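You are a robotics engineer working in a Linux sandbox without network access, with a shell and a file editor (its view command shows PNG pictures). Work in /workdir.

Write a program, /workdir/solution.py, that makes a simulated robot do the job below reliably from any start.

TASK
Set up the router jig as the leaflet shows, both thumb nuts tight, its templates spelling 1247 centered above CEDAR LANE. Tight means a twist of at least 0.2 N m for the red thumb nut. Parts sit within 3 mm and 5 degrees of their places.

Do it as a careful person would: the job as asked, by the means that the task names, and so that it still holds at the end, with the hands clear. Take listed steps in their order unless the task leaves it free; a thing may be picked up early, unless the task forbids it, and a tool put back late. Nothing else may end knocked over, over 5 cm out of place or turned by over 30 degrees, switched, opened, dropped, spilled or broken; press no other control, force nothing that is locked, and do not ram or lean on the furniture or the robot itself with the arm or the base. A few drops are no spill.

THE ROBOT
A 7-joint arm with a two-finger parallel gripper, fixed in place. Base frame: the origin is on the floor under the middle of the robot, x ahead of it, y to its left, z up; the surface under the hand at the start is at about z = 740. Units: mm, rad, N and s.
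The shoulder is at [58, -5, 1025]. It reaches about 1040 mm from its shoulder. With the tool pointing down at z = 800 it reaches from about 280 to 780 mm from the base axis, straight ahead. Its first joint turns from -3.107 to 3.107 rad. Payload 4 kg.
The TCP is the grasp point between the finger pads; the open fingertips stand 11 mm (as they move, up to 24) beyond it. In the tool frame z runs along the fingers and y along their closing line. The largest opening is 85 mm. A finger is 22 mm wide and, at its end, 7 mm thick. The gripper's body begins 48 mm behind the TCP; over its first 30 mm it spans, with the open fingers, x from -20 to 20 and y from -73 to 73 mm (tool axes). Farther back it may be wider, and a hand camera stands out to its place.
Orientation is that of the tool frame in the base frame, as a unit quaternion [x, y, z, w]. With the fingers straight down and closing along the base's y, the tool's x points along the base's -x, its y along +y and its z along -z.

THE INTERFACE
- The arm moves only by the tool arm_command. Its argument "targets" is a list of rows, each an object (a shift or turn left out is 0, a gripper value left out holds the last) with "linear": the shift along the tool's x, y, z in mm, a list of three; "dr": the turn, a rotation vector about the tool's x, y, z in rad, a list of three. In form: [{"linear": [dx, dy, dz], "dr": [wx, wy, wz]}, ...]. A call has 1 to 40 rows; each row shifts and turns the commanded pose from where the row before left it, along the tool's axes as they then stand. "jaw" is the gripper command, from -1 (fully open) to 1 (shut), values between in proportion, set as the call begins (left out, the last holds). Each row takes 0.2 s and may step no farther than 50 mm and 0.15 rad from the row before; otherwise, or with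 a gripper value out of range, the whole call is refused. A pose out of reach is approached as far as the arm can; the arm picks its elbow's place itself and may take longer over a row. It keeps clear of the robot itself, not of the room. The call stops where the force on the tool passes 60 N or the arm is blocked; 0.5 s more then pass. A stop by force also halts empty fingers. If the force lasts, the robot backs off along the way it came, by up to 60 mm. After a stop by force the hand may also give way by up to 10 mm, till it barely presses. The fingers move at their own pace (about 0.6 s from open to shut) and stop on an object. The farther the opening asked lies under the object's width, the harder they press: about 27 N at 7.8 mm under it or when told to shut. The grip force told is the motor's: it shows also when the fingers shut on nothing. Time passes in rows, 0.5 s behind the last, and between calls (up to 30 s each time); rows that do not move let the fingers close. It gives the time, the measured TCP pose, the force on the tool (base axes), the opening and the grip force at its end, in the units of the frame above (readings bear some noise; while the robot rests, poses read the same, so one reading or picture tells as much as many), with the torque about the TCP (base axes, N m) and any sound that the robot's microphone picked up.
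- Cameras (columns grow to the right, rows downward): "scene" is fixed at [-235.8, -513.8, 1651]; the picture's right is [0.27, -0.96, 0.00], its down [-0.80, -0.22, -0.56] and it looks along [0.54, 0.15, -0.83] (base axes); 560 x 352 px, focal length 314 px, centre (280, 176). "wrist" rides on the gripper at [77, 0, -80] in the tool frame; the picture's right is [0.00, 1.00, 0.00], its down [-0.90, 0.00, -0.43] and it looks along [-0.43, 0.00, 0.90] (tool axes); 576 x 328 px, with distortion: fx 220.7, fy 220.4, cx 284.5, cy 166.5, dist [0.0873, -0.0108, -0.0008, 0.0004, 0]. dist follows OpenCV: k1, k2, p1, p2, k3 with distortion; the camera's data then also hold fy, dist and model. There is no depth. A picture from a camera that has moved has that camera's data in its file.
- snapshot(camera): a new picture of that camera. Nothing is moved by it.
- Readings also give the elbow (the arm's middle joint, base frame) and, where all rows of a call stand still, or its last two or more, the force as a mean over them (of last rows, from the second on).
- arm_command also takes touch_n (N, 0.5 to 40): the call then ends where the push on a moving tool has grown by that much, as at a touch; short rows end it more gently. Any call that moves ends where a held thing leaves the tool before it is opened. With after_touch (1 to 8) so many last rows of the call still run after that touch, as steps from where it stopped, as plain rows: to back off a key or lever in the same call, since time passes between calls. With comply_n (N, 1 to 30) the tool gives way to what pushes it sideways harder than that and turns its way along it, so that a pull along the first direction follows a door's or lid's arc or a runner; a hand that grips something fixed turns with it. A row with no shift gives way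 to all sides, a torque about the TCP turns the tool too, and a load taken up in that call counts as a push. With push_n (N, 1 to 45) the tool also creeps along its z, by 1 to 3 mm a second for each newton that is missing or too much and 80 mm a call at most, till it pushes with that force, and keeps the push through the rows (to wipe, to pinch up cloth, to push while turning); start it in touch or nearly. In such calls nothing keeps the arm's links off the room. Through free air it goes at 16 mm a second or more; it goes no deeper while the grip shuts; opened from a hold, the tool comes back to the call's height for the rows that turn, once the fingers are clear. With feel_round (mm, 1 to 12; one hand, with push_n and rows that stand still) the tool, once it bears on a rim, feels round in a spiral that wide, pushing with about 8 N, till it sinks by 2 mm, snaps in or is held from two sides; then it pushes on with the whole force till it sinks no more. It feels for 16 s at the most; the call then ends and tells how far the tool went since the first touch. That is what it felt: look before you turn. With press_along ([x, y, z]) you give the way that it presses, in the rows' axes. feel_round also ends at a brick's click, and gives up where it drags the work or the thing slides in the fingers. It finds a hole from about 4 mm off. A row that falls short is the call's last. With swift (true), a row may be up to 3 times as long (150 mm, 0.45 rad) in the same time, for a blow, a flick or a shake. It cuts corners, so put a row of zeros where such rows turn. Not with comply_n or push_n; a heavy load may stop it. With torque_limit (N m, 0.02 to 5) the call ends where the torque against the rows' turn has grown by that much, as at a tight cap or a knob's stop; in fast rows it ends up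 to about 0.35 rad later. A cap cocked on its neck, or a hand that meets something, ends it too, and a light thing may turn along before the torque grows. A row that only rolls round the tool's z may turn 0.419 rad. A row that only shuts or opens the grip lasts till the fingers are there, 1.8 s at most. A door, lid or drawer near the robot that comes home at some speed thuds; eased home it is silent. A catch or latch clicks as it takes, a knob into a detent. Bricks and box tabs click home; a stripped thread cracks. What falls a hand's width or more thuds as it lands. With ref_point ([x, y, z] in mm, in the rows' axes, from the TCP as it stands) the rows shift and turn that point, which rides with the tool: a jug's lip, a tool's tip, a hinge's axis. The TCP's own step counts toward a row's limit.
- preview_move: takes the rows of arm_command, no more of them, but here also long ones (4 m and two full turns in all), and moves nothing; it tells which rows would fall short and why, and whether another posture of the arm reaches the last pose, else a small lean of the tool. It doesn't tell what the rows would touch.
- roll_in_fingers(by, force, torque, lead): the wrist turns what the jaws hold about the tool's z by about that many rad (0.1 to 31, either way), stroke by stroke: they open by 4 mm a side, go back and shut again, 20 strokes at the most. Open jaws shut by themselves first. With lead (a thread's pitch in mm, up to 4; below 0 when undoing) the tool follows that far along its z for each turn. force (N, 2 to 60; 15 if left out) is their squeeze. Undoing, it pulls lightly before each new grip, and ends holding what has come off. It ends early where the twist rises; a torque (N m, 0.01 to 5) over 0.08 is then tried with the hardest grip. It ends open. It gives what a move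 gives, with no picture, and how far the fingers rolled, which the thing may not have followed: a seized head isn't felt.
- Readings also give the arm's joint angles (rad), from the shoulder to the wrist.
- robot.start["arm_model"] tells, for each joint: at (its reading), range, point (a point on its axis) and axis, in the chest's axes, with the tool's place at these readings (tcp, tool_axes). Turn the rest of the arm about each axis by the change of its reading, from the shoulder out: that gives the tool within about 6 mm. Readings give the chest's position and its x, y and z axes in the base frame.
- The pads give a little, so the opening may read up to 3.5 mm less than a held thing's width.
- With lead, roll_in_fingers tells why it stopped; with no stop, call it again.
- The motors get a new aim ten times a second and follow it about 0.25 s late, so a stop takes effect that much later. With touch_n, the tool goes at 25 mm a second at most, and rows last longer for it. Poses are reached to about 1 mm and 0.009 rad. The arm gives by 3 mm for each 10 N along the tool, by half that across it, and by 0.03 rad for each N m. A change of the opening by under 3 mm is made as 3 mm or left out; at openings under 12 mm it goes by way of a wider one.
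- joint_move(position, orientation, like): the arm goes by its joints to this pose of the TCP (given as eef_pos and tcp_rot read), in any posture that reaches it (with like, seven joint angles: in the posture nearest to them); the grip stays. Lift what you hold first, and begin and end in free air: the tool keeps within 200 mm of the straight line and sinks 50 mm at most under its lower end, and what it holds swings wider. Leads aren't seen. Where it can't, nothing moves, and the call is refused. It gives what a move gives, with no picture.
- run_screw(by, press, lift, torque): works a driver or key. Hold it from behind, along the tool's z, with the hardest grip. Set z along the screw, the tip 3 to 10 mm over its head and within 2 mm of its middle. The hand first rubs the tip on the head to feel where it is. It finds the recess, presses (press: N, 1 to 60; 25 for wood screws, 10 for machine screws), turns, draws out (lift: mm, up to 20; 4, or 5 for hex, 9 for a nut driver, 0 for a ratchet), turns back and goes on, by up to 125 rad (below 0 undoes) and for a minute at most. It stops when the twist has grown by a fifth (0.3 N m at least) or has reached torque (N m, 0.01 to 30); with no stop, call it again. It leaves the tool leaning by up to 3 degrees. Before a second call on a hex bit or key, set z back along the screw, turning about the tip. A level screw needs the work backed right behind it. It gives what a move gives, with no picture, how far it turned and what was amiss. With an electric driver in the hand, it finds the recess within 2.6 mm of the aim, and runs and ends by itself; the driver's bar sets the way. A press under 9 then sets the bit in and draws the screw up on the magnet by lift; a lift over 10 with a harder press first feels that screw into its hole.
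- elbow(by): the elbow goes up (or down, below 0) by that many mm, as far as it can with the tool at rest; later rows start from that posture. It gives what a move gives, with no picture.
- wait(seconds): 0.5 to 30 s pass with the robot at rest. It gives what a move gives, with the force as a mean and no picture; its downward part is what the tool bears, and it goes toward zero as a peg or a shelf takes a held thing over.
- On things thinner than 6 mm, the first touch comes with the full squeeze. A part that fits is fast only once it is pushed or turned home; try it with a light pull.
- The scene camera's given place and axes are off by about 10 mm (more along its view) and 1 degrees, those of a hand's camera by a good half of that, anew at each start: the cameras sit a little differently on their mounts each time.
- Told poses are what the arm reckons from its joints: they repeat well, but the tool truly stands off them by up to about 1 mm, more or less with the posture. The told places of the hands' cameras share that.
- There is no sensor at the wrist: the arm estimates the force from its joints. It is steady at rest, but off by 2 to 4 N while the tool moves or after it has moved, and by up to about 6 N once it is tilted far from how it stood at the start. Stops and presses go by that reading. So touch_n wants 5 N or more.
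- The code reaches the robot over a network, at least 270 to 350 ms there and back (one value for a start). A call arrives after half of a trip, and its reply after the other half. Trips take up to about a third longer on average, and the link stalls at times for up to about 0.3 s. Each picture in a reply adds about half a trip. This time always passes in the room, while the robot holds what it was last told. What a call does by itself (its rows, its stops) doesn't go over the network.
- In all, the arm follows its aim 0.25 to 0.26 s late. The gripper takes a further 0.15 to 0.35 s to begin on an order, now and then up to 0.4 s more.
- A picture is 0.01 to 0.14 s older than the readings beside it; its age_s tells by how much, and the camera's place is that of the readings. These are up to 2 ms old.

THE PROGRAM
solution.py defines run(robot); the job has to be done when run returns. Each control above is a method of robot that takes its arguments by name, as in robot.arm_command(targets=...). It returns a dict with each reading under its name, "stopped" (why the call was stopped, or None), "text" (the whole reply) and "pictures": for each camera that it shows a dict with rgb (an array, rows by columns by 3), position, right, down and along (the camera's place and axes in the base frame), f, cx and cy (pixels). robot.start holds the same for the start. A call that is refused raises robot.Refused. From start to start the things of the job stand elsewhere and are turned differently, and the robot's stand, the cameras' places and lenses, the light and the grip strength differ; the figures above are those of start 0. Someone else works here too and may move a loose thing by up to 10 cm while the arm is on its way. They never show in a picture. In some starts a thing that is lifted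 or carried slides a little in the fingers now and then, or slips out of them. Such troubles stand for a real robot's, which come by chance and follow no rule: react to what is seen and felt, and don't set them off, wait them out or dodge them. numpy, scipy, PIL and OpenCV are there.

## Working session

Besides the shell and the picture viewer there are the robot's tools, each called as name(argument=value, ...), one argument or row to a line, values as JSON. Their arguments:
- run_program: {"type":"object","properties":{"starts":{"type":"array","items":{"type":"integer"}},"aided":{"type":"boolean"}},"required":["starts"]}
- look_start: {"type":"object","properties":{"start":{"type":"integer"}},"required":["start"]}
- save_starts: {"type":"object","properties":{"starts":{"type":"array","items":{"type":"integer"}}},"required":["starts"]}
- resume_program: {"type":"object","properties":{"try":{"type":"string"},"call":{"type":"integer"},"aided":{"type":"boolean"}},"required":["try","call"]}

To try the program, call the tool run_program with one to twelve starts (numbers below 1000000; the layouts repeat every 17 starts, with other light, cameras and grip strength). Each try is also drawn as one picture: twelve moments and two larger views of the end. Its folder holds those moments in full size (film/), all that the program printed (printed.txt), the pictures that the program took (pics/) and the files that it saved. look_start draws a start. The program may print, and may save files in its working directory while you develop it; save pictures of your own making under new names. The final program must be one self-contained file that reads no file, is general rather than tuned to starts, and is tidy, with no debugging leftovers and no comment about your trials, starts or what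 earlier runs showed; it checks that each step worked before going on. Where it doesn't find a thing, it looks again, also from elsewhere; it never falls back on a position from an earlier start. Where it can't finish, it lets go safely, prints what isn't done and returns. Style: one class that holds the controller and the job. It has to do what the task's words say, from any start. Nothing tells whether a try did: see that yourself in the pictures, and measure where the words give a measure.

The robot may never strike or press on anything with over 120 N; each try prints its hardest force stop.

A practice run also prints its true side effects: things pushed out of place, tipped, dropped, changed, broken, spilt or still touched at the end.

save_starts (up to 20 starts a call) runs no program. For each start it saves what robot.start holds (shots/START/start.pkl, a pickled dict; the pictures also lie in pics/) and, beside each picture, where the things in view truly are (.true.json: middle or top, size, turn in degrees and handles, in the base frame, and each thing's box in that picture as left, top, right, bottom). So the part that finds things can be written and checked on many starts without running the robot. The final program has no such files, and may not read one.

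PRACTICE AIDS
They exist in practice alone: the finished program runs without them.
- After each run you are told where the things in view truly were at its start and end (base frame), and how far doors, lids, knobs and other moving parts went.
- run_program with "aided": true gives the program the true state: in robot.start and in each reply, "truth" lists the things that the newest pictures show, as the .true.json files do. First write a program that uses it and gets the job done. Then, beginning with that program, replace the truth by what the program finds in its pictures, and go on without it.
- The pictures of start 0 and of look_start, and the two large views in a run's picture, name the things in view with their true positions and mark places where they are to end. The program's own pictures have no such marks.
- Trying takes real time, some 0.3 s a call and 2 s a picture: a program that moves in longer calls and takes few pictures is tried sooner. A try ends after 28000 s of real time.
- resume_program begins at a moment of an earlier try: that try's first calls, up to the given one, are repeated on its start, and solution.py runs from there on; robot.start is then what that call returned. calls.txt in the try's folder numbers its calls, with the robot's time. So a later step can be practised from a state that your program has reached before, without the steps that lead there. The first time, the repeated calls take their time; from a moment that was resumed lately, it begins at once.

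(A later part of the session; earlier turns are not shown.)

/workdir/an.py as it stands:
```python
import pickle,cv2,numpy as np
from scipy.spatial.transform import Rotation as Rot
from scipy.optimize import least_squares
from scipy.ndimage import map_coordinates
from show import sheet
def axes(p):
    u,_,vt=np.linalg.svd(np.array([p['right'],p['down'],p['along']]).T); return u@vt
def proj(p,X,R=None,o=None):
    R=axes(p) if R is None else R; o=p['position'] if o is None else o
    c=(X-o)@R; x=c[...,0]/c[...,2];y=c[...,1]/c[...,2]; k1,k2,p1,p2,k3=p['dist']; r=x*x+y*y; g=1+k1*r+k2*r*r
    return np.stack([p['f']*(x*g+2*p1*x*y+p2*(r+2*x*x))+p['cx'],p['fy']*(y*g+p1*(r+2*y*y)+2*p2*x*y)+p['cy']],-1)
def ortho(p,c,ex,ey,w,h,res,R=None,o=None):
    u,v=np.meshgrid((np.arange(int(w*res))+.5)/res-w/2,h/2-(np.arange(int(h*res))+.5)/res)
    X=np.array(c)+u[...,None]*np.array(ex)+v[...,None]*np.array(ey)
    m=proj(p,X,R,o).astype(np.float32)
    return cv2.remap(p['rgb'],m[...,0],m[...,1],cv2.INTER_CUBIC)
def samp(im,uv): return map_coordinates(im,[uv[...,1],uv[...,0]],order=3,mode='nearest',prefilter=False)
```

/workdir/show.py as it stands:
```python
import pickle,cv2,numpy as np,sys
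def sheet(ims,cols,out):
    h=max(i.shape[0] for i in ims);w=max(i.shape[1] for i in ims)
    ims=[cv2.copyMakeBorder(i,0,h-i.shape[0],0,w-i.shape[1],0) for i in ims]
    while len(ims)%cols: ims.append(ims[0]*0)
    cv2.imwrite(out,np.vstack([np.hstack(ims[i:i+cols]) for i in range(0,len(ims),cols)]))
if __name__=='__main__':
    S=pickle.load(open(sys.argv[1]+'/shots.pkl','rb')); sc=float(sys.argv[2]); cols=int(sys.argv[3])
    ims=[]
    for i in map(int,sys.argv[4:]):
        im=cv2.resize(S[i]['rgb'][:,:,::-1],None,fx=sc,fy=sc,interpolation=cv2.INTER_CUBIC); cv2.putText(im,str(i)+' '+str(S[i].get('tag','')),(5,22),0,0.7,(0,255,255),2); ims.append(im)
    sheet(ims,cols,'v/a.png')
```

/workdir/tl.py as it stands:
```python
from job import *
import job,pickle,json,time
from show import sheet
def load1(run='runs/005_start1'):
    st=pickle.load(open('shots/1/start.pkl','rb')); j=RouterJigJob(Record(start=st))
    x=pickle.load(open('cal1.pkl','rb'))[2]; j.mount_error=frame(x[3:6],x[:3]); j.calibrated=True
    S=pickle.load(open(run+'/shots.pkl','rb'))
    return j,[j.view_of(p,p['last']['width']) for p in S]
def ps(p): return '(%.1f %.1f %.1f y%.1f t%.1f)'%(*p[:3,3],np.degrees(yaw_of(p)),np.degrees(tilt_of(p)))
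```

```bash
cd /workdir; ls; wc -l src/*.py dev.py tl.py cal1.py
```

```text
__pycache__
an.py
cal1.pkl
cal1.py
cal2.py
dev.py
geo.py
glyphs.pkl
job.py
m1.py
m2.py
m3.py
m4.py
mk.sh
pics
runs
sheet.py
shots
show.py
solution.py
src
start0
t1.py
t2.py
t3.py
t4.py
t5.py
tl.py
v
  173 src/a_head.py
   18 src/b_init.py
  190 src/c_vision.py
   57 dev.py
    9 tl.py
   55 cal1.py
  502 total
```

```bash
cd /workdir; cat src/a_head.py src/b_init.py
```

```text
"""Set up the router letter jig: rails, clamp bars, thumb nuts, then 1247 above CEDAR LANE.

Poses are 4 x 4 matrices in mm. A part's frame lies in the middle of its top face, with z up and y
along the line on which it is gripped. The jig's frame lies in the middle of the bed, level with the
tops of its end blocks, with x along the writing and y toward the leaflet.
"""
from types import SimpleNamespace as Record

import cv2
import numpy as np
from scipy.optimize import least_squares
from scipy.spatial.transform import Rotation

THICK = 10.0  # of every loose part
POST_X, POST_Y, STUD_TOP, DOWEL_TOP = 205.0, 60.0, 33.0, 20.0
PIN_PITCH, PIN_Y, PIN_HEIGHT = 36.0, 17.0, 7.0
BLOCK_SIZE, BLOCK_HEIGHT, BASE_SIZE, BASE_HEIGHT = (40.0, 170.0), 20.0, (460.0, 190.0), 18.0
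TABLE_Z, MAT_HEIGHT, RACK_HEIGHT = 740.0, 8.0, 16.0

# Size (x, y), corner radius, holes and their radius, and the mix of R, G, B in which it stands out.
SHAPES = {
    "wide rail": Record(size=(440, 43), corner=0, holes=[(-205, 0), (205, 0)], bore=3.5, tint=(-.4, 0, 1)),
    "narrow rail": Record(size=(440, 14), corner=0, holes=[(-205, 0), (205, 0)], bore=3.5, tint=(-.4, 0, 1)),
    "clamp bar": Record(size=(150, 24), corner=0, holes=[(-60, 0), (0, 0), (60, 0)], bore=3.5, tint=(-1, 0, .3)),
    "thumb nut": Record(size=(22, 22), corner=11, holes=[(0, 0)], bore=2.7, tint=(.7, -1, -.2)),
    "digit": Record(size=(34, 54), corner=2, holes=[(0, -21.5), (0, 21.5)], bore=2.5, tint=(-1, 0, 1)),
    "letter": Record(size=(34, 54), corner=2, holes=[(0, -21.5), (0, 21.5)], bore=2.5, tint=(1, 0, -1)),
}

# The strokes cut into the templates, as runs of x, y in mm.
GLYPHS = {
    "1": [(3.5, 13, 3.5, -13), (2.5, 12, -3, 6.5)],
    "2": [(-6.5, 10.5, -3, 12, 2, 12, 5.5, 9.5, 6.2, 5, 4, 0, -6.5, -11.7, 6.5, -11.7)],
    "4": [(4.5, 13, 4.5, -13), (-1, 7.5, -7.8, -5.3, -1, -5.5), (5, -5.5, 7.8, -5.5)],
    "5": [(5, 12, -5, 12, -6.2, 0), (-1.5, 2, 2, 1.5, 5.5, -1.5, 6.2, -6, 4, -10.5, -1, -12, -6.3, -10.3)],
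    "7": [(-6.5, 12, 6, 12, -3.5, -13)],
    "A": [(-9.2, -13, 0, 12.5, 9.2, -13), (-1.2, -6.2, 1.2, -6.2)],
    "C": [(-.7, 11.7, -3, 10.5, -6, 6, -7, 0, -6, -6, -3, -10.5, -.7, -11.7), (4.2, 11.5, 6.5, 10.3),
          (4.2, -11.5, 6.5, -10.3)],
    "D": [(-8.7, 13, -8.7, -13), (-3, 12, 2, 11.5, 6.5, 8, 8.8, 2, 8.8, -2, 6.5, -8, 2, -11.5, -3, -12)],
    "E": [(-6.2, 13, -6.2, -13), (-.5, 12, 6, 12), (-.5, 0, 5, 0), (-.5, -12, 6, -12)],
    "L": [(-6.2, 13, -6.2, -11.7, 6.5, -11.7)],
    "M": [(-9.5, -13, -9.5, 13), (-8, 12, -2.3, -6.5), (2.3, -6.5, 8, 12), (9.5, 13, 9.5, -13)],
    "N": [(-7.5, 13, -7.5, -13), (-1.9, 5.5, 6.5, -12), (7.5, 13, 7.5, -13)],
    "R": [(-7, 13, -7, -13), (-1.2, 12, 2, 11.5, 5.3, 8.5, 5.8, 4, 3.5, -.5, -1.2, -2), (0, -2, 6.5, -13)],
}


class Failed(Exception):
    """A step that cannot be done."""


# ---------------------------------------------------------------------------------------- geometry

def frame(position=(0, 0, 0), turn=(0, 0, 0)):
    """A pose from a position and a rotation vector or matrix."""
    pose = np.eye(4)
    turn = np.array(turn, float)
    pose[:3, :3] = turn if turn.ndim == 2 else Rotation.from_rotvec(turn).as_matrix()
    pose[:3, 3] = position
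    return pose


def flat(x=0.0, y=0.0, z=0.0, yaw=0.0):
    return frame((x, y, z), (0, 0, yaw))


def inverse(pose):
    return frame(-pose[:3, 3] @ pose[:3, :3], pose[:3, :3].T)


def carry(pose, points):
    return np.asarray(points, float) @ pose[:3, :3].T + pose[:3, 3]


def turn_of(pose):
    return Rotation.from_matrix(pose[:3, :3]).as_rotvec()


def yaw_of(pose):
    return np.arctan2(pose[1, 0], pose[0, 0])


def tilt_of(pose):
    return np.arccos(min(1.0, abs(pose[2, 2])))


def wrap(angle):
    return (angle + np.pi) % (2 * np.pi) - np.pi


def norm(vectors):
    return np.linalg.norm(vectors, axis=-1)


def squared_up(axes):
    """The rotation nearest to three rounded axes."""
    u, _, vt = np.linalg.svd(np.array(axes, float).T)
    return u @ vt


def grid(xs, ys, z=0.0):
    x, y = np.meshgrid(xs, ys)
    return np.stack([x, y, np.full_like(x, z, dtype=float)], -1)


def ring(centre, radius, count):
    """Points on a level circle, and their outward normals."""
    angles = np.arange(count) * 2 * np.pi / count
    normals = np.stack([np.cos(angles), np.sin(angles), 0 * angles], -1)
    return np.array([*centre, 0.0]) + radius * normals, normals


def outline(size, corner, spacing):
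    """Points on the rim of a rectangle, clear of its corners, and their outward normals."""
    if 2 * corner >= min(size):
        return ring((0, 0), corner, 40)
    points, normals = [], []
    for axis in (0, 1):
        reach = size[1 - axis] / 2 - corner - 2
        for along in np.linspace(-reach, reach, max(5, int(2 * reach / spacing))):
            for side in (-1, 1):
                normals.append(side * np.eye(3)[axis])
                points.append(normals[-1] * size[axis] / 2 + along * np.eye(3)[1 - axis])
    return np.array(points), np.array(normals)


def edge_model(shape):
    """The edges of a part: points, outward normals, the depth of the wall below, and which are holes."""
    points, normals = outline(shape.size, shape.corner, 2.0 if max(shape.size) < 100 else 3.0)
    rim = len(points)
    for hole in shape.holes:
        on_hole, outward = ring(hole, shape.bore, 16)
        points, normals = np.vstack([points, on_hole]), np.vstack([normals, -outward])
    hole = np.arange(len(points)) >= rim
    return Record(points=points, normals=normals, hole=hole, wall=np.where(hole, 0.0, THICK),
                  tint=np.where(hole[:, None], 0.5, np.array(shape.tint, float)))


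def glyph_face(strokes):
    """A template's face, 1 where it is solid, at 2 pixels a mm over x -14 .. 14 and y -25 .. 25."""
    face = np.full((408, 232), 255, np.uint8)
    for stroke in strokes:
        run = np.round(np.reshape(stroke, (-1, 2)) * 8 + (115.5, 203.5)).astype(np.int32)
        cv2.polylines(face, [run], False, 0, 28)
    face[:97] = face[311:] = 255
    for row in (32, 376):
        cv2.circle(face, (116, row), 20, 0, -1)
    return cv2.GaussianBlur(face.astype(np.float32) / 255, (0, 0), 5)[4::4, 4::4]


def fingertip(opening):
    """How far the fingertips stand beyond the TCP."""
    return float(np.interp(opening, (0, 20, 30, 42, 55, 64, 75, 85), (24, 24, 23.5, 22.3, 20, 18, 14.8, 11)))


def hand_boxes(opening):
    """Boxes in the tool frame, as two corners each, that hold the fingers, their links and the palm."""
    half, tip = opening / 2, fingertip(opening)
    boxes = [((-20, -45, -80), (20, 45, -48))]
    for side in (-1, 1):
        boxes += [((-11.5, side * (half - .3), tip - 40), (11.5, side * (half + 7.5), tip + .3)),
                  ((-14, side * (half + 6), tip - 45), (14, side * (half + 16), tip - 20)),
                  ((-20, side * (half + 2), -70), (20, side * (half / 2 + 58), tip - 38))]
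    return np.sort(np.array(boxes, float), axis=1)


EDGES = {kind: edge_model(shape) for kind, shape in SHAPES.items()}
FACES = {sign: glyph_face(strokes) for sign, strokes in GLYPHS.items()}
FACE_POINTS = grid(np.arange(-28, 29) / 2, np.arange(-50, 51) / 2)
HALF_TURN = flat(yaw=np.pi)
FACE_DOWN = frame(turn=(0, np.pi, 0))


class RouterJigJob:
    """Looks, moves and does the job."""

    def __init__(self, robot):
        self.robot = robot
        self.state = robot.start
        self.arm = robot.start["arm_model"]
        self.aim = self.tool()
        wrist = robot.start["pictures"]["wrist"]
        camera = frame(wrist["position"], squared_up([wrist[k] for k in ("right", "down", "along")]))
        self.mount = inverse(frame(self.state["eef_pos"], squared_up(self.arm["tool_axes"]))) @ camera
        self.mount_error = np.eye(4)
        self.calibrated = False

    def tool(self):
        return frame(self.state["eef_pos"], Rotation.from_quat(self.state["tcp_rot"]).as_matrix())
```

```bash
cd /workdir; cat src/c_vision.py
```

```text
    # ------------------------------------------------------------------------------------ pictures

    def view_of(self, picture, opening=None):
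        """A picture with its lens and pose; one from the hand also knows the tool's pose and opening."""
        told = frame(picture["position"], squared_up([picture[k] for k in ("right", "down", "along")]))
        lens = (picture["f"], picture.get("fy", picture["f"]), picture["cx"], picture["cy"])
        image = cv2.GaussianBlur(np.asarray(picture["rgb"], np.float32), (0, 0), 0.5)
        tool = None if opening is None else told @ inverse(self.mount)
        return Record(image=image, lens=lens, dist=picture.get("dist", np.zeros(5)), told=told, tool=tool,
                      opening=opening)

    def eye(self, view):
        return view.told if view.tool is None else view.told @ self.mount_error

    def project(self, view, points, eye=None):
        local = carry(inverse(self.eye(view) if eye is None else eye), points)
        x, y = np.moveaxis(np.clip(local[..., :2] / np.maximum(local[..., 2:], 1e-3), -1.6, 1.6), -1, 0)
        k1, k2, p1, p2, k3 = view.dist
        fx, fy, cx, cy = view.lens
        r = x * x + y * y
        gain = 1 + r * (k1 + r * (k2 + r * k3))
        return np.stack([fx * (x * gain + 2 * p1 * x * y + p2 * (r + 2 * x * x)) + cx,
                         fy * (y * gain + p1 * (r + 2 * y * y) + 2 * p2 * x * y) + cy], -1)

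    def in_sight(self, view, points):
        """Which points lie in the picture and are not hidden by the hand."""
        pixels = self.project(view, points)
        seen = np.all((pixels > 2) & (pixels < np.array(view.image.shape[1::-1]) - 3), -1)
        if view.tool is not None:
            eye = (self.mount @ self.mount_error)[:3, 3]
            rays = (carry(inverse(view.tool), points) - eye + 1e-9).astype(np.float32)
            slack = 0.0 if self.calibrated else 8.0
            for low, high in hand_boxes(view.opening):
                a, b = (low - slack - eye) / rays, (high + slack - eye) / rays
                enter, leave = np.minimum(a, b).max(-1), np.maximum(a, b).min(-1)
                seen &= (enter > leave) | (enter > 1) | (leave < 0)
        return seen

    @staticmethod
    def sample(view, pixels):
        where = pixels.astype(np.float32).reshape(-1, pixels.shape[-2], 2)
        colours = cv2.remap(view.image, where, None, cv2.INTER_CUBIC, borderMode=cv2.BORDER_REPLICATE)
        return np.maximum(colours, 0).reshape(*pixels.shape[:-1], 3)

    def colours(self, view, points):
        """The colours that the view shows at a grid of points, and which of them are in sight."""
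        return self.sample(view, self.project(view, points)), self.in_sight(view, points)

    # ------------------------------------------------------------------------------- fitting edges

    def match_edges(self, model, pose, view, reach):
        """Find the top edges of a model within reach pixels of where the pose puts them.

        Gives each edge's offset in pixels, how a small twist of the pose moves it, and how far to trust it.
        """
        def pixel(local):
            return self.project(view, carry(pose, local))

        points, normals = model.points, model.normals
        centres = pixel(points)
        slopes = np.stack([pixel(points + 0.01 * axis) - centres for axis in np.eye(3)], -1) / 0.01
        along = np.einsum("nij,nj->ni", slopes, np.cross((0, 0, 1.0), normals))
        along /= np.maximum(norm(along), 1e-9)[:, None]
        across = along[:, ::-1] * (1, -1)
        across *= np.sign(np.einsum("ni,nij,nj->n", across, slopes, normals))[:, None]
        gains = np.einsum("ni,nij->nj", across, slopes)
        margin = 2.0 / np.maximum(np.sum(gains * normals, -1), 0.3)[:, None] * normals
        seen = self.in_sight(view, carry(pose, points + margin)) & self.in_sight(view, carry(pose, points - margin))

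        # Where the wall below an edge shows, the top stands out by being brighter; a sliver of wall blurs the edge.
        wall = -gains[:, 2] * model.wall
        tint = np.where(wall[:, None] > 3, 0.5, model.tint)
        steps = np.arange(-reach - 1, reach + 1.01, 0.25)
        line = centres[:, None] + across[:, None] * steps[:, None]
        width = np.where(model.hole, 0.4, 1.2)[:, None, None] * along[:, None]
        profile = sum(self.sample(view, line + k * width) for k in (-1, 0, 1)) / 3
        fall = np.einsum("nsc,nc->ns", profile[:, :-4] - profile[:, 4:], tint)
        steps = steps[2:-2]
        peaks = (fall[:, 1:-1] >= fall[:, :-2]) & (fall[:, 1:-1] > fall[:, 2:])
        merit = np.where(peaks, fall[:, 1:-1], 0) * np.exp(-0.5 * (steps[1:-1] / reach) ** 2)
        best, each = merit.argmax(1) + 1, np.arange(len(points))
        before, top, after = (fall[each, best + k] for k in (-1, 0, 1))
        offset = steps[best] + 0.125 * (before - after) / np.minimum(before - 2 * top + after, -1e-6)
        strength = np.where(merit.max(1) > 1.0, top, 0.0)
        trust = strength ** 2 / (strength ** 2 + 36) * np.select([model.hole, wall > 3, wall > 0.4], [4, 0.5, 0.05], 1)
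        return Record(offset=np.where(strength > 0, offset, 9.0)[seen], trust=trust[seen], hole=model.hole[seen],
                      twist=np.hstack([gains, np.cross(points, gains)])[seen], index=each[seen])

    def fit(self, model, pose, views, reaches=(5, 3, 2, 1.5), spread=(20, 20, 5, .3, .3, .5)):
        """Fit a model to its edges in the views; spread is how far each of its six freedoms may be off."""
        start, stiffness = pose, 1 / np.square(spread)
        for reach in reaches:
            found = [self.match_edges(model, pose, view, reach) for view in views]
            offset, trust, hole, twist = (np.concatenate([getattr(f, k) for f in found])
                                          for k in ("offset", "trust", "hole", "twist"))
            if len(offset) < 12:
                return Record(pose=pose, rim=0.0, holes=0.0, count=0)
            gone = inverse(start) @ pose
            gone, step = np.r_[gone[:3, 3], turn_of(gone)], np.zeros(6)
            for scale in np.geomspace(reach, max(0.25, reach / 6), 6):
                weight = trust / (1 + ((offset - twist @ step) / scale) ** 2) ** 2
                step = np.linalg.solve((twist.T * weight) @ twist + np.diag(stiffness),
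                                       (twist.T * weight) @ offset - stiffness * gone)
            pose = pose @ frame(step[:3], step[3:])
        good = np.abs(offset - twist @ step) < 0.7
        share = lambda which: good[which].mean() if which.any() else 0.0
        return Record(pose=pose, rim=share(~hole), holes=share(hole), count=len(offset))

    # ------------------------------------------------------------------------------- finding parts

    def plan_view(self, view, height, pixel=1.0):
        """The level plane at that height as the view shows it: its points, colours and what is in sight."""
        eye = self.eye(view)
        above = eye[2, 3] - height
        middle = eye[:2, 3] + eye[:2, 2] * 0.5 * above
        span = np.arange(-1.25 * above, 1.25 * above, pixel)
        points = grid(middle[0] + span, middle[1] + span, height)
        seen = self.in_sight(view, points[::3, ::3]).astype(np.uint8)
        seen = cv2.erode(np.kron(seen, np.ones((3, 3), np.uint8))[:len(span), :len(span)], np.ones((5, 5)))
        return Record(points=points, image=self.sample(view, self.project(view, points)), seen=seen > 0)

    @staticmethod
    def dark_spots(plan, radius):
        """Round dark spots of about that radius: their places, and the colours around them."""
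        smooth = cv2.GaussianBlur(plan.image, (0, 0), 0.8)
        bright = smooth.max(-1) + 6
        shifts = np.round(ring((0, 0), radius + 1.7, 8)[0][:, :2]).astype(int)
        around = np.sort([np.roll(bright, shift, (0, 1)) for shift in shifts], 0)[1]
        depth = np.where(plan.seen, 1 - cv2.GaussianBlur(bright, (0, 0), radius / 2.5) / around, 0)
        rows, columns = np.nonzero((depth > 0.15) & (depth == cv2.dilate(depth, np.ones((7, 7)))))
        size = len(bright)
        colours = np.median([smooth[(rows + r) % size, (columns + c) % size] for r, c in shifts], 0)
        return plan.points[rows, columns], colours.reshape(-1, 3)

    @staticmethod
    def hole_pairs(spots, kind, slack):
        """The level poses that put a part's two end holes on two of the spots."""
        first, last = np.array(SHAPES[kind].holes, float)[[0, -1]]
        gaps = norm(spots[:, None] - spots[None])
        own = np.arctan2(*(last - first)[::-1])
        return [flat(*(spots[i] + spots[j]) / 2, np.arctan2(*(spots[j] - spots[i])[1::-1]) - own)
                for i, j in np.argwhere(np.triu(np.abs(gaps - norm(last - first)) < slack))]

    def read_glyph(self, kind, pose, view):
        """The sign on a template: how well it matches, the sign, and the template's upright pose."""
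        colours, seen = self.colours(view, carry(pose, FACE_POINTS))
        if seen.mean() < 0.7:
            return 0.0, None, pose
        bright = colours.max(-1)
        face = (bright / (cv2.blur(cv2.dilate(bright, np.ones((13, 13))), (13, 13)) + 1))[seen]
        face = (face - face.mean()) / (face.std() + 1e-6)
        readings = [(float(np.mean(face * (model[seen] - model[seen].mean())) / model[seen].std()), sign, pose @ turn)
                    for sign in GLYPHS if sign.isdigit() == (kind == "digit")
                    for model, turn in ((FACES[sign], np.eye(4)), (FACES[sign][::-1, ::-1], HALF_TURN))]
        return max(readings, key=lambda reading: reading[0])

    def find_templates(self, view, plan):
        spots, colours = self.dark_spots(plan, SHAPES["digit"].bore)
        warmth = (colours[:, 0] - colours[:, 2]) / (colours.max(1) + 1)
        found = []
        for kind, which in (("digit", warmth < -0.15), ("letter", warmth > 0.3)):
            guesses = [self.read_glyph(kind, pose, view) for pose in self.hole_pairs(spots[which], kind, 8)]
            for match, _, pose in sorted(guesses, key=lambda guess: -guess[0]):
                if match > 0.3 and all(norm(pose[:2, 3] - other.pose[:2, 3]) > 25 for other in found):
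                    fitted = self.fit(EDGES[kind], pose, [view], (4, 4, 3, 2, 1.5), (20, 20, 12, .3, .3, .5))
                    match, sign, pose = self.read_glyph(kind, fitted.pose, view)
                    if match > 0.75 and fitted.rim > 0.4:
                        found.append(Record(kind=kind, sign=sign, pose=pose, score=match, rim=fitted.rim))
        return found

    def find_bed(self, view):
        """The bed's rough pose and how well it matches: a broad board of light wood on a green base."""
        span = np.arange(-1000, 1000, 5.0)
        colours, seen = self.colours(view, grid(span, span, TABLE_Z + BASE_HEIGHT + BLOCK_HEIGHT))
        red, green, blue = np.moveaxis(colours * seen[..., None], -1, 0)
        wood = np.clip((red - blue) / np.median(view.image) - 0.2, 0, 0.3) / 0.3 * (green > 0.55 * red)
        base = np.clip((green - red) / (green + red + 10) - 0.04, 0, 0.06) / 0.06
        near = np.hypot(*np.meshgrid(span, span)) < 850
        best = (-1.0, None)
        for yaw in np.radians(np.arange(0, 180, 3)):
            x, y = np.abs(np.moveaxis(carry(flat(yaw=-yaw), grid(span[148:253], span[148:253])), -1, 0))[:2]
            board, beside = (x < 222) & (y < 70), (x < 240) & (y < 105) & ((x > 228) | (y > 80))
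            board, beside = (np.float32(mask / mask.sum()) for mask in (board, beside))
            match = (cv2.filter2D(wood, -1, board - beside) + cv2.filter2D(base, -1, beside)) * near
            row, column = np.unravel_index(match.argmax(), match.shape)
            if match[row, column] > best[0]:
                best = (match[row, column], flat(span[column], span[row], TABLE_Z + BASE_HEIGHT + BLOCK_HEIGHT, yaw))
        match, pose = best
        return match, pose if pose[:2, 1] @ pose[:2, 3] > 0 else pose @ HALF_TURN
```

```bash
cd /workdir; cat dev.py tl.py cal1.py mk.sh show.py t4.py
```

```text
import numpy as np, os, pickle, time
from scipy.spatial.transform import Rotation as Rot
class C:
    def __init__(s,robot):
        s.r=robot; s.last=robot.start; s.shots=[]
    def pose(s):
        return np.array(s.last['eef_pos']),Rot.from_quat(s.last['tcp_rot']).as_matrix()
    def rows(s,p1,R1,step=45,rstep=0.14):
        p0,R0=s.pose()
        rv=Rot.from_matrix(R0.T@R1).as_rotvec()
        n=int(max(1,np.ceil(np.linalg.norm(p1-p0)/step),np.ceil(np.linalg.norm(rv)/rstep)))
        out=[];R=R0
        for i in range(n):
            out.append({'linear':list(R.T@(p1-p0)/n),'dr':list(rv/n)})
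            R=R@Rot.from_rotvec(rv/n).as_matrix()
        return out
    def go(s,p,R,**k):
        s.last=s.r.arm_command(targets=s.rows(np.array(p,float),R),**k)
        if s.last['stopped']: print('STOP',s.last['stopped'])
        return s.last
    def shot(s,tag=''):
        r=s.r.snapshot(camera='wrist'); p=r['pictures']['wrist']; p['tag']=tag; p['last']={k:v for k,v in s.last.items() if k!='pictures'}; p['truth']=r.get('truth')
        s.shots.append(p); pickle.dump(s.shots,open('shots.pkl','wb')); return p
def camR(along,down):
    a=np.array(along,float);a/=np.linalg.norm(a);d=np.array(down,float);d-=a*(d@a);d/=np.linalg.norm(d);r=np.cross(d,a)
    T=np.array([[0,1,0],[-0.902,0,-0.431],[-0.431,0,0.902]]).T
    return Rot.from_matrix(np.array([r,d,a]).T@T.T).as_matrix()
def down(yaw):
    return Rot.from_euler('z',yaw,degrees=True).as_matrix()@np.diag([-1.,1,-1])
def rot(v): return Rot.from_rotvec(v).as_matrix()
def fk(m,q,base=np.array([0,0,1024.8])):
    R=np.eye(3);t=np.zeros(3);ax=[];pt=[]
    for a,p,d in zip(np.array(m['axis']),np.array(m['point']),np.array(q)-m['at']):
        ax.append(R@a);pt.append(R@p+t+base)
        E=rot(a/np.linalg.norm(a)*d); t=t+R@(p-E@p); R=R@E
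    P=R@m['tcp']+t+base
    ax=np.array(ax);pt=np.array(pt)
    return P,R@np.array(m['tool_axes']).T,np.vstack([np.cross(ax,P-pt).T,ax.T])
def ik(m,p,R):
    az=np.arctan2(p[1],p[0]-60); yaw=np.arctan2(R[1,0],R[0,0])
    q=np.array([az,0.6,0,1.5,0,1.0,(yaw-az+np.pi)%(2*np.pi)-np.pi])
    W=np.array([1,1,1,300,300,300.])
    for i in range(40):
        P,Q,J=fk(m,q); e=np.r_[p-P,Rot.from_matrix(R@Q.T).as_rotvec()]*W
        J=np.delete(J*W[:,None],2,1)
        d=np.linalg.solve(J.T@J+25*np.eye(6),J.T@e); d*=min(1,0.5/max(1e-9,abs(d).max())); q+=np.insert(d,2,0)
        if abs(d).max()<1e-4: break
    q[6]=(q[6]+np.pi)%(2*np.pi)-np.pi
    rg=np.array(m['range'])
    return q,min((q-rg[:,0]).min(),(rg[:,1]-q).min())
def jm(s,p,R):
    q,mg=ik(s.r.start['arm_model'],np.array(p,float),R)
    if mg<0.02: print('no ik',np.round(q,2)); return None
    s.last=s.r.joint_move(position=list(map(float,p)),orientation=list(Rot.from_matrix(R).as_quat()),like=list(q))
    s.q=q
    return s.last
C.jm=jm
from job import *
import job,pickle,json,time
from show import sheet
def load1(run='runs/005_start1'):
    st=pickle.load(open('shots/1/start.pkl','rb')); j=RouterJigJob(Record(start=st))
    x=pickle.load(open('cal1.pkl','rb'))[2]; j.mount_error=frame(x[3:6],x[:3]); j.calibrated=True
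    S=pickle.load(open(run+'/shots.pkl','rb'))
    return j,[j.view_of(p,p['last']['width']) for p in S]
def ps(p): return '(%.1f %.1f %.1f y%.1f t%.1f)'%(*p[:3,3],np.degrees(yaw_of(p)),np.degrees(tilt_of(p)))
from an import *
from scipy.ndimage import spline_filter
S=pickle.load(open('runs/005_start1/shots.pkl','rb'))
T=[(390,433,-90),(406,-222,97),(308,373,-90),(504,-293,-4),(299,-243,-158),(475,-225,-92),(473,373,-90),(381,-347,-57),(308,433,-90),(390,-282,-92),(390,493,-90),(390,373,-90),(473,433,-90)]
H=[]
for x,y,a in T:
    a=np.radians(a); e=np.array([-np.sin(a),np.cos(a),0])
    H+=[np.array([x,y,758.])+e*21.5,np.array([x,y,758.])-e*21.5]
H=np.array(H)
def cam(p,x):
    R=axes(p); return R@Rot.from_rotvec(x[:3]).as_matrix(),p['position']+R@x[3:6]
def measure(H,x,search):
    obs=[]
    for i,p in enumerate(S):
        R,o=cam(p,x); g=p['rgb'].max(2).astype(float); gs=spline_filter(g)
        for j,h in enumerate(H):
            if ((h-o)@R)[2]<60 or np.linalg.norm(h-o)>330 or (o-h)[2]/np.linalg.norm(h-o)<0.65: continue
            uv=proj(p,h,R,o)
            if not(10<uv[0]<566 and 10<uv[1]<318): continue
            c=h.copy()
            if search:
                im=ortho(p,h,[1,0,0],[0,1,0],16,16,2,R,o).max(2).astype(np.float32)
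                yy,xx=np.mgrid[-9:10,-9:10]/2; k=(np.hypot(xx,yy)>2.7).astype(np.float32)
                r=cv2.matchTemplate(im,k,cv2.TM_CCOEFF_NORMED); _,mx,_,l=cv2.minMaxLoc(r)
                if mx<0.7: continue
                c+=[(l[0]+9.5)/2-8,8-(l[1]+9.5)/2,0]
            th=np.arange(32)*np.pi/16; d=np.stack([np.cos(th),np.sin(th),0*th],-1); rr=np.arange(0.8,4.2,0.1)
            for it in range(3):
                pr=samp(gs,proj(p,c+d[:,None]*rr[None,:,None],R,o))
                lo=pr[:,:3].mean(1,keepdims=True);hi=pr[:,-3:].mean(1,keepdims=True)
                lo=np.median(lo)
                rad=rr[-1]+0.05-np.clip((pr-lo)/np.maximum(hi-lo,1),0,1).sum(1)*0.1
                A=np.c_[d[:,:2],np.ones(32)]; s=np.linalg.lstsq(A,rad,rcond=None)[0]; c[:2]+=s[:2]
            if np.std(rad-A@s)<0.2 and hi.min()-lo>30 and 2.0<s[2]<3.2 and np.linalg.norm(c-h)<(4 if search else 2): obs.append((i,j,*proj(p,c,R,o),s[2]))
    return np.array(obs)
def ba(obs,H,x,model=None,nm=0,prior=1,fixz=False):
    I=obs[:,0].astype(int);J=obs[:,1].astype(int)
    def f(v):
        P=v[6+nm:].reshape(-1,3); r=np.zeros((len(obs),2))
        for i in set(I):
            R,o=cam(S[i],v)
            if model: R,o=model(i,R,o,v[6:6+nm])
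            r[I==i]=proj(S[i],P[J[I==i]],R,o)-obs[I==i,2:4]
        return np.r_[r.ravel(),(P-H).ravel()*1e-3,v[6:6+nm]*prior]
    s=least_squares(f,np.r_[x[:6],np.zeros(nm),H.ravel()],loss='soft_l1',f_scale=0.3,x_scale='jac',max_nfev=30)
    r=s.fun[:2*len(obs)].reshape(-1,2); print('n',len(obs),'med',np.median(np.linalg.norm(r,axis=1)).round(3),'rms',np.sqrt((r**2).sum(1).mean()).round(3),np.degrees(s.x[:3]).round(3),s.x[3:6].round(2))
    return s.x[:6+nm],s.x[6+nm:].reshape(-1,3),r
if __name__=='__main__':
    x=np.r_[np.radians([.28,-.62,.94]),-9,6.2,-6.5]
    obs=measure(H,x,True); x,H1,r=ba(obs,H,x)
    obs=measure(H1,x,False); x,H1,r=ba(obs,H1,x)
    print('rad',np.median(obs[:,4]))
    for k in range(13): print(((H1[2*k]+H1[2*k+1])/2-(H[2*k]+H[2*k+1])/2).round(2),np.linalg.norm(H1[2*k]-H1[2*k+1]).round(2))
    pickle.dump((obs,H1,x),open('cal1.pkl','wb'))
    for i in sorted(set(obs[:,0])): m=obs[:,0]==i; print(int(i),S[int(i)]['tag'],m.sum(),r[m].mean(0).round(2),r[m].std(0).round(2),end=' | ')
cd /workdir; cat src/*.py > job.py
import pickle,cv2,numpy as np,sys
def sheet(ims,cols,out):
    h=max(i.shape[0] for i in ims);w=max(i.shape[1] for i in ims)
    ims=[cv2.copyMakeBorder(i,0,h-i.shape[0],0,w-i.shape[1],0) for i in ims]
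    while len(ims)%cols: ims.append(ims[0]*0)
    cv2.imwrite(out,np.vstack([np.hstack(ims[i:i+cols]) for i in range(0,len(ims),cols)]))
if __name__=='__main__':
    S=pickle.load(open(sys.argv[1]+'/shots.pkl','rb')); sc=float(sys.argv[2]); cols=int(sys.argv[3])
    ims=[]
    for i in map(int,sys.argv[4:]):
        im=cv2.resize(S[i]['rgb'][:,:,::-1],None,fx=sc,fy=sc,interpolation=cv2.INTER_CUBIC); cv2.putText(im,str(i)+' '+str(S[i].get('tag','')),(5,22),0,0.7,(0,255,255),2); ims.append(im)
    sheet(ims,cols,'v/a.png')
from tl import *
j,V=load1()
def crop(j,v,pose,w,h,res,g=0.6,dots=5):
    pts=carry(pose,grid((np.arange(w*res)+.5)/res-w/2,h/2-(np.arange(h*res)+.5)/res)); im=j.sample(v,j.project(v,pts))
    im=(255*(np.clip(im,0,255)/255)**g).astype(np.uint8)[:,:,::-1].copy()
    if dots:
      for a in range(-int(w/2/dots),int(w/2/dots)+1):
        for b in range(-int(h/2/dots),int(h/2/dots)+1): im[min(int((h/2-b*dots)*res),h*res-1),min(int((a*dots+w/2)*res),w*res-1)]=(0,255,0) if a and b else (255,0,255)
    return im
if __name__=='__main__':
    ims=[crop(j,V[i],flat(546,-288,758.8,np.radians(178)),180,50,3) for i in (0,3,6,9,12,40)]+[crop(j,V[i],flat(554,542,757,np.radians(-177)),180,50,3) for i in (15,18,21)]
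    sheet(ims,3,'v/b.png')
    ims=[crop(j,V[i],flat(445,-355,758.8,0),45,45,6) for i in (1,4,7,10,13,43)]
    sheet(ims,6,'v/c.png'); cv2.imwrite('v/a.png',np.vstack([cv2.imread('v/b.png'),cv2.imread('v/c.png')]))
```

View /workdir/start0/pics/000_scene.png

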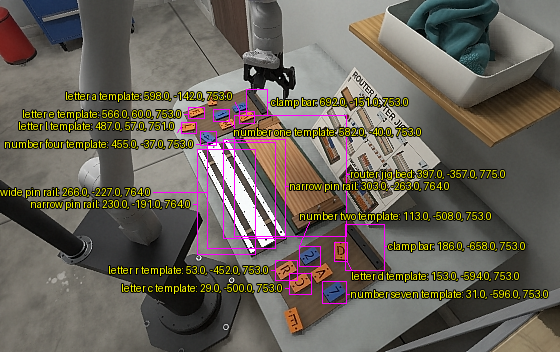

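```bash
cd /workdir; cat > /tmp/s.py <<'E'
import sys; sys.path.insert(0,'/workdir')
import pickle,cv2,numpy as np
from show import sheet
S=pickle.load(open('/workdir/runs/005_start1/shots.pkl','rb'))
ims=[]
for i in (0,4,15,21,30,33,36,40,47):
    im=S[i]['rgb'][:,:,::-1].copy(); cv2.putText(im,str(i)+' '+str(S[i].get('tag','')),(5,22),0,0.7,(0,255,255),2); ims.append(im)
sheet(ims,3,'/workdir/v/a.png')
for i,p in enumerate(S): print(i,p['tag'],np.round(p['last']['eef_pos']),np.round(p['along'],2))
E
python /tmp/s.py; ls runs; ls shots/0; python -c "
import json;d=json.load(open('/workdir/shots/0/pics/000_scene.true.json'));print(json.dumps(d)[:3000])"
```

```text
0 0 0 [ 446. -290.  912.] [-0.  0. -1.]
1 0 10 [ 387. -299.  828.] [ 0.17 -0.   -0.99]
2 0 30 [ 408. -264.  857.] [ 0.5   0.   -0.87]
3 60 0 [ 426. -240.  913.] [ 0.  0. -1.]
4 60 10 [ 415. -242.  828.] [ 0.08  0.15 -0.98]
5 60 30 [ 416. -315.  858.] [ 0.25  0.43 -0.87]
6 120 0 [ 411. -268.  912.] [ 0.  0. -1.]
7 120 10 [ 407. -273.  828.] [-0.09  0.15 -0.98]
8 120 30 [ 438. -293.  858.] [-0.25  0.43 -0.87]
9 180 0 [ 349. -283.  913.] [ 0.  0. -1.]
10 180 10 [ 339. -295.  828.] [-0.18  0.   -0.98]
11 180 30 [ 431. -274.  858.] [-0.5  -0.   -0.87]
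12 240 0 [ 392. -315.  913.] [-0.  0. -1.]
13 240 10 [ 428. -281.  827.] [-0.08 -0.15 -0.99]
14 240 30 [ 423. -259.  858.] [-0.25 -0.43 -0.87]
15 80 0 [421. 460. 912.] [-0. -0. -1.]
16 80 10 [375. 461. 828.] [ 0.03  0.17 -0.99]
17 80 30 [399. 405. 858.] [ 0.08  0.49 -0.87]
18 140 0 [372. 468. 913.] [ 0.  0. -1.]
19 140 10 [417. 439. 828.] [-0.13  0.11 -0.98]
20 140 30 [419. 412. 858.] [-0.38  0.32 -0.87]
21 200 0 [374. 412. 913.] [-0.  0. -1.]
22 200 10 [369. 438. 827.] [-0.16 -0.06 -0.99]
23 200 30 [394. 441. 857.] [-0.47 -0.17 -0.87]
24 260 0 [360. 409. 913.] [-0. -0. -1.]
25 260 10 [419. 397. 827.] [-0.03 -0.17 -0.99]
26 260 30 [433. 430. 857.] [-0.09 -0.49 -0.87]
27 320 0 [414. 394. 912.] [-0.  0. -1.]
28 320 10 [414. 427. 828.] [ 0.13 -0.11 -0.99]
29 320 30 [365. 423. 858.] [ 0.38 -0.32 -0.87]
30 270 0 [483. 248. 850.] [-0.  0. -1.]
31 270 35 [483. 291. 857.] [ 0.   -0.57 -0.82]
32 270 0 [309. 248. 809.] [-0.  0. -1.]
33 180 0 [448. 283. 849.] [-0.  0. -1.]
34 180 35 [492. 283. 858.] [-0.57 -0.   -0.82]
35 180 0 [274. 283. 809.] [ 0.  0. -1.]
36 90 0 [483. 318. 849.] [-0. -0. -1.]
37 90 35 [483. 275. 858.] [-0.    0.57 -0.82]
38 90 0 [309. 318. 810.] [-0.  0. -1.]
39 270 0 [ 483. -162.  850.] [ 0.  0. -1.]
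40 270 35 [ 483. -119.  858.] [-0.01 -0.57 -0.82]
41 270 0 [ 308. -162.  810.] [-0. -0. -1.]
42 180 0 [ 448. -127.  850.] [ 0. -0. -1.]
43 180 35 [ 491. -128.  858.] [-0.57  0.   -0.82]
44 90 0 [483. -92. 850.] [-0. -0. -1.]
45 90 35 [ 483. -136.  858.] [-0.    0.57 -0.82]
46 90 0 [309. -92. 810.] [-0. -0. -1.]
47 180 0 [385.  78. 975.] [ 0. -0. -1.]
48 180 25 [471.  78. 971.] [-0.42 -0.   -0.91]
002_start1
003_start1
004_start1
005_start1
006_start1
007_start1
008_start1
pics
start.pkl
{"time_s": 0.0, "things": [{"name": "router jig bed", "centre": [397.0, -357.0, 775.0], "size": [460.0, 190.0, 71.0], "yaw": -135.0, "tilt": 0, "foot_top_z": [740.0, 811.0], "box": [234, 115, 346, 236]}, {"name": "narrow pin rail", "centre": [230.0, -191.0, 764.0], "size": [440.0, 14.0, 17.0], "yaw": -135.0, "tilt": 0, "foot_top_z": [756.0, 773.0], "box": [197, 149, 255, 254]}, {"name": "wide pin rail", "centre": [266.0, -227.0, 764.0], "size": [440.0, 43.0, 17.0], "yaw": -135.0, "tilt": 0, "foot_top_z": [756.0, 773.0], "box": [207, 142, 275, 248]}, {"name": "narrow pin rail", "centre": [303.0, -263.0, 764.0], "size": [440.0, 14.0, 17.0], "yaw": -135.0, "tilt": 0, "foot_top_z": [756.0, 773.0], "box": [223, 139, 285, 238]}, {"name": "clamp bar", "centre": [692.0, -151.0, 753.0], "size": [24.0, 150.0, 10.0], "yaw": 135.0, "tilt": 0, "foot_top_z": [748.0, 758.0], "box": [246, 89, 267, 115]}, {"name": "clamp bar", "centre": [186.0, -658.0, 753.0], "size": [24.0, 150.0, 10.0], "yaw": 137.0, "tilt": 0, "foot_top_z": [748.0, 758.0], "box": [345, 224, 384, 270]}, {"name": "number one template", "centre": [582.0, -40.0, 753.0], "size": [34.0, 54.0, 10.0], "yaw": -135.0, "tilt": 0, "foot_top_z": [748.0, 758.0], "box": [213, 109, 229, 121]}, {"name": "number two template", "centre": [113.0, -508.0,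 753.0], "size": [34.0, 54.0, 10.0], "yaw": -133.0, "tilt": 0, "foot_top_z": [748.0, 758.0], "box": [299, 246, 320, 266]}, {"name": "number four template", "centre": [455.0, -37.0, 753.0], "size": [34.0, 54.0, 10.0], "yaw": 155.0, "tilt": 0, "foot_top_z": [748.0, 758.0], "box": [200, 131, 216, 145]}, {"name": "number seven template", "centre": [31.0, -596.0, 753.0], "size": [34.0, 54.0, 10.0], "yaw": -133.0, "tilt": 0, "foot_top_z": [748.0, 758.0], "box": [322, 281, 346, 303]}, {"name": "letter c template", "centre": [29.0, -500.0, 753.0], "size": [34.0, 54.0, 10.0], "yaw": 46.0, "tilt": 0, "foot_top_z": [748.0, 758.0], "box": [289, 273, 311, 294]}, {"name": "letter e template", "centre": [566.0, 60.0, 753.0], "size": [34.0, 54.0, 10.0], "yaw": -135.0, "tilt": 0, "foot_top_z": [748.0, 758.0], "box": [188, 107, 204, 118]}, {"name": "letter d template", "centre": [153.0, -594.0, 753.0], "size": [34.0, 54.0, 10.0], "yaw": -78.0, "tilt": 0, "foot_top_z": [748.0, 758.0], "box": [334, 242, 347, 261]}, {"name": "letter a template", "centre": [598.0, -142.0, 753.0], "size": [34.0, 54.0, 10.0], "yaw": -135.0, "tilt": 0, "foot_top_z": [748.0, 758.0], "box": [239, 111, 254, 123]}, {"name": "letter r template", "centre": [53.0, -452.0, 753.0], "size": [34.0, 54.0, 10.0], "yaw": -133.0, "tilt": 0, "foot_top_z": [748.0, 758.0], "box": [275, 260, 297, 280]}, {"name": "letter l template", "centre": [487.0, 57.0, 751.0], "size": [34.0, 54.0, 10.0], "yaw": -159.0, "tilt": 12, "foot_top_z": [740.0, 763.0], "box": [181, 122, 196, 133]}]}
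```

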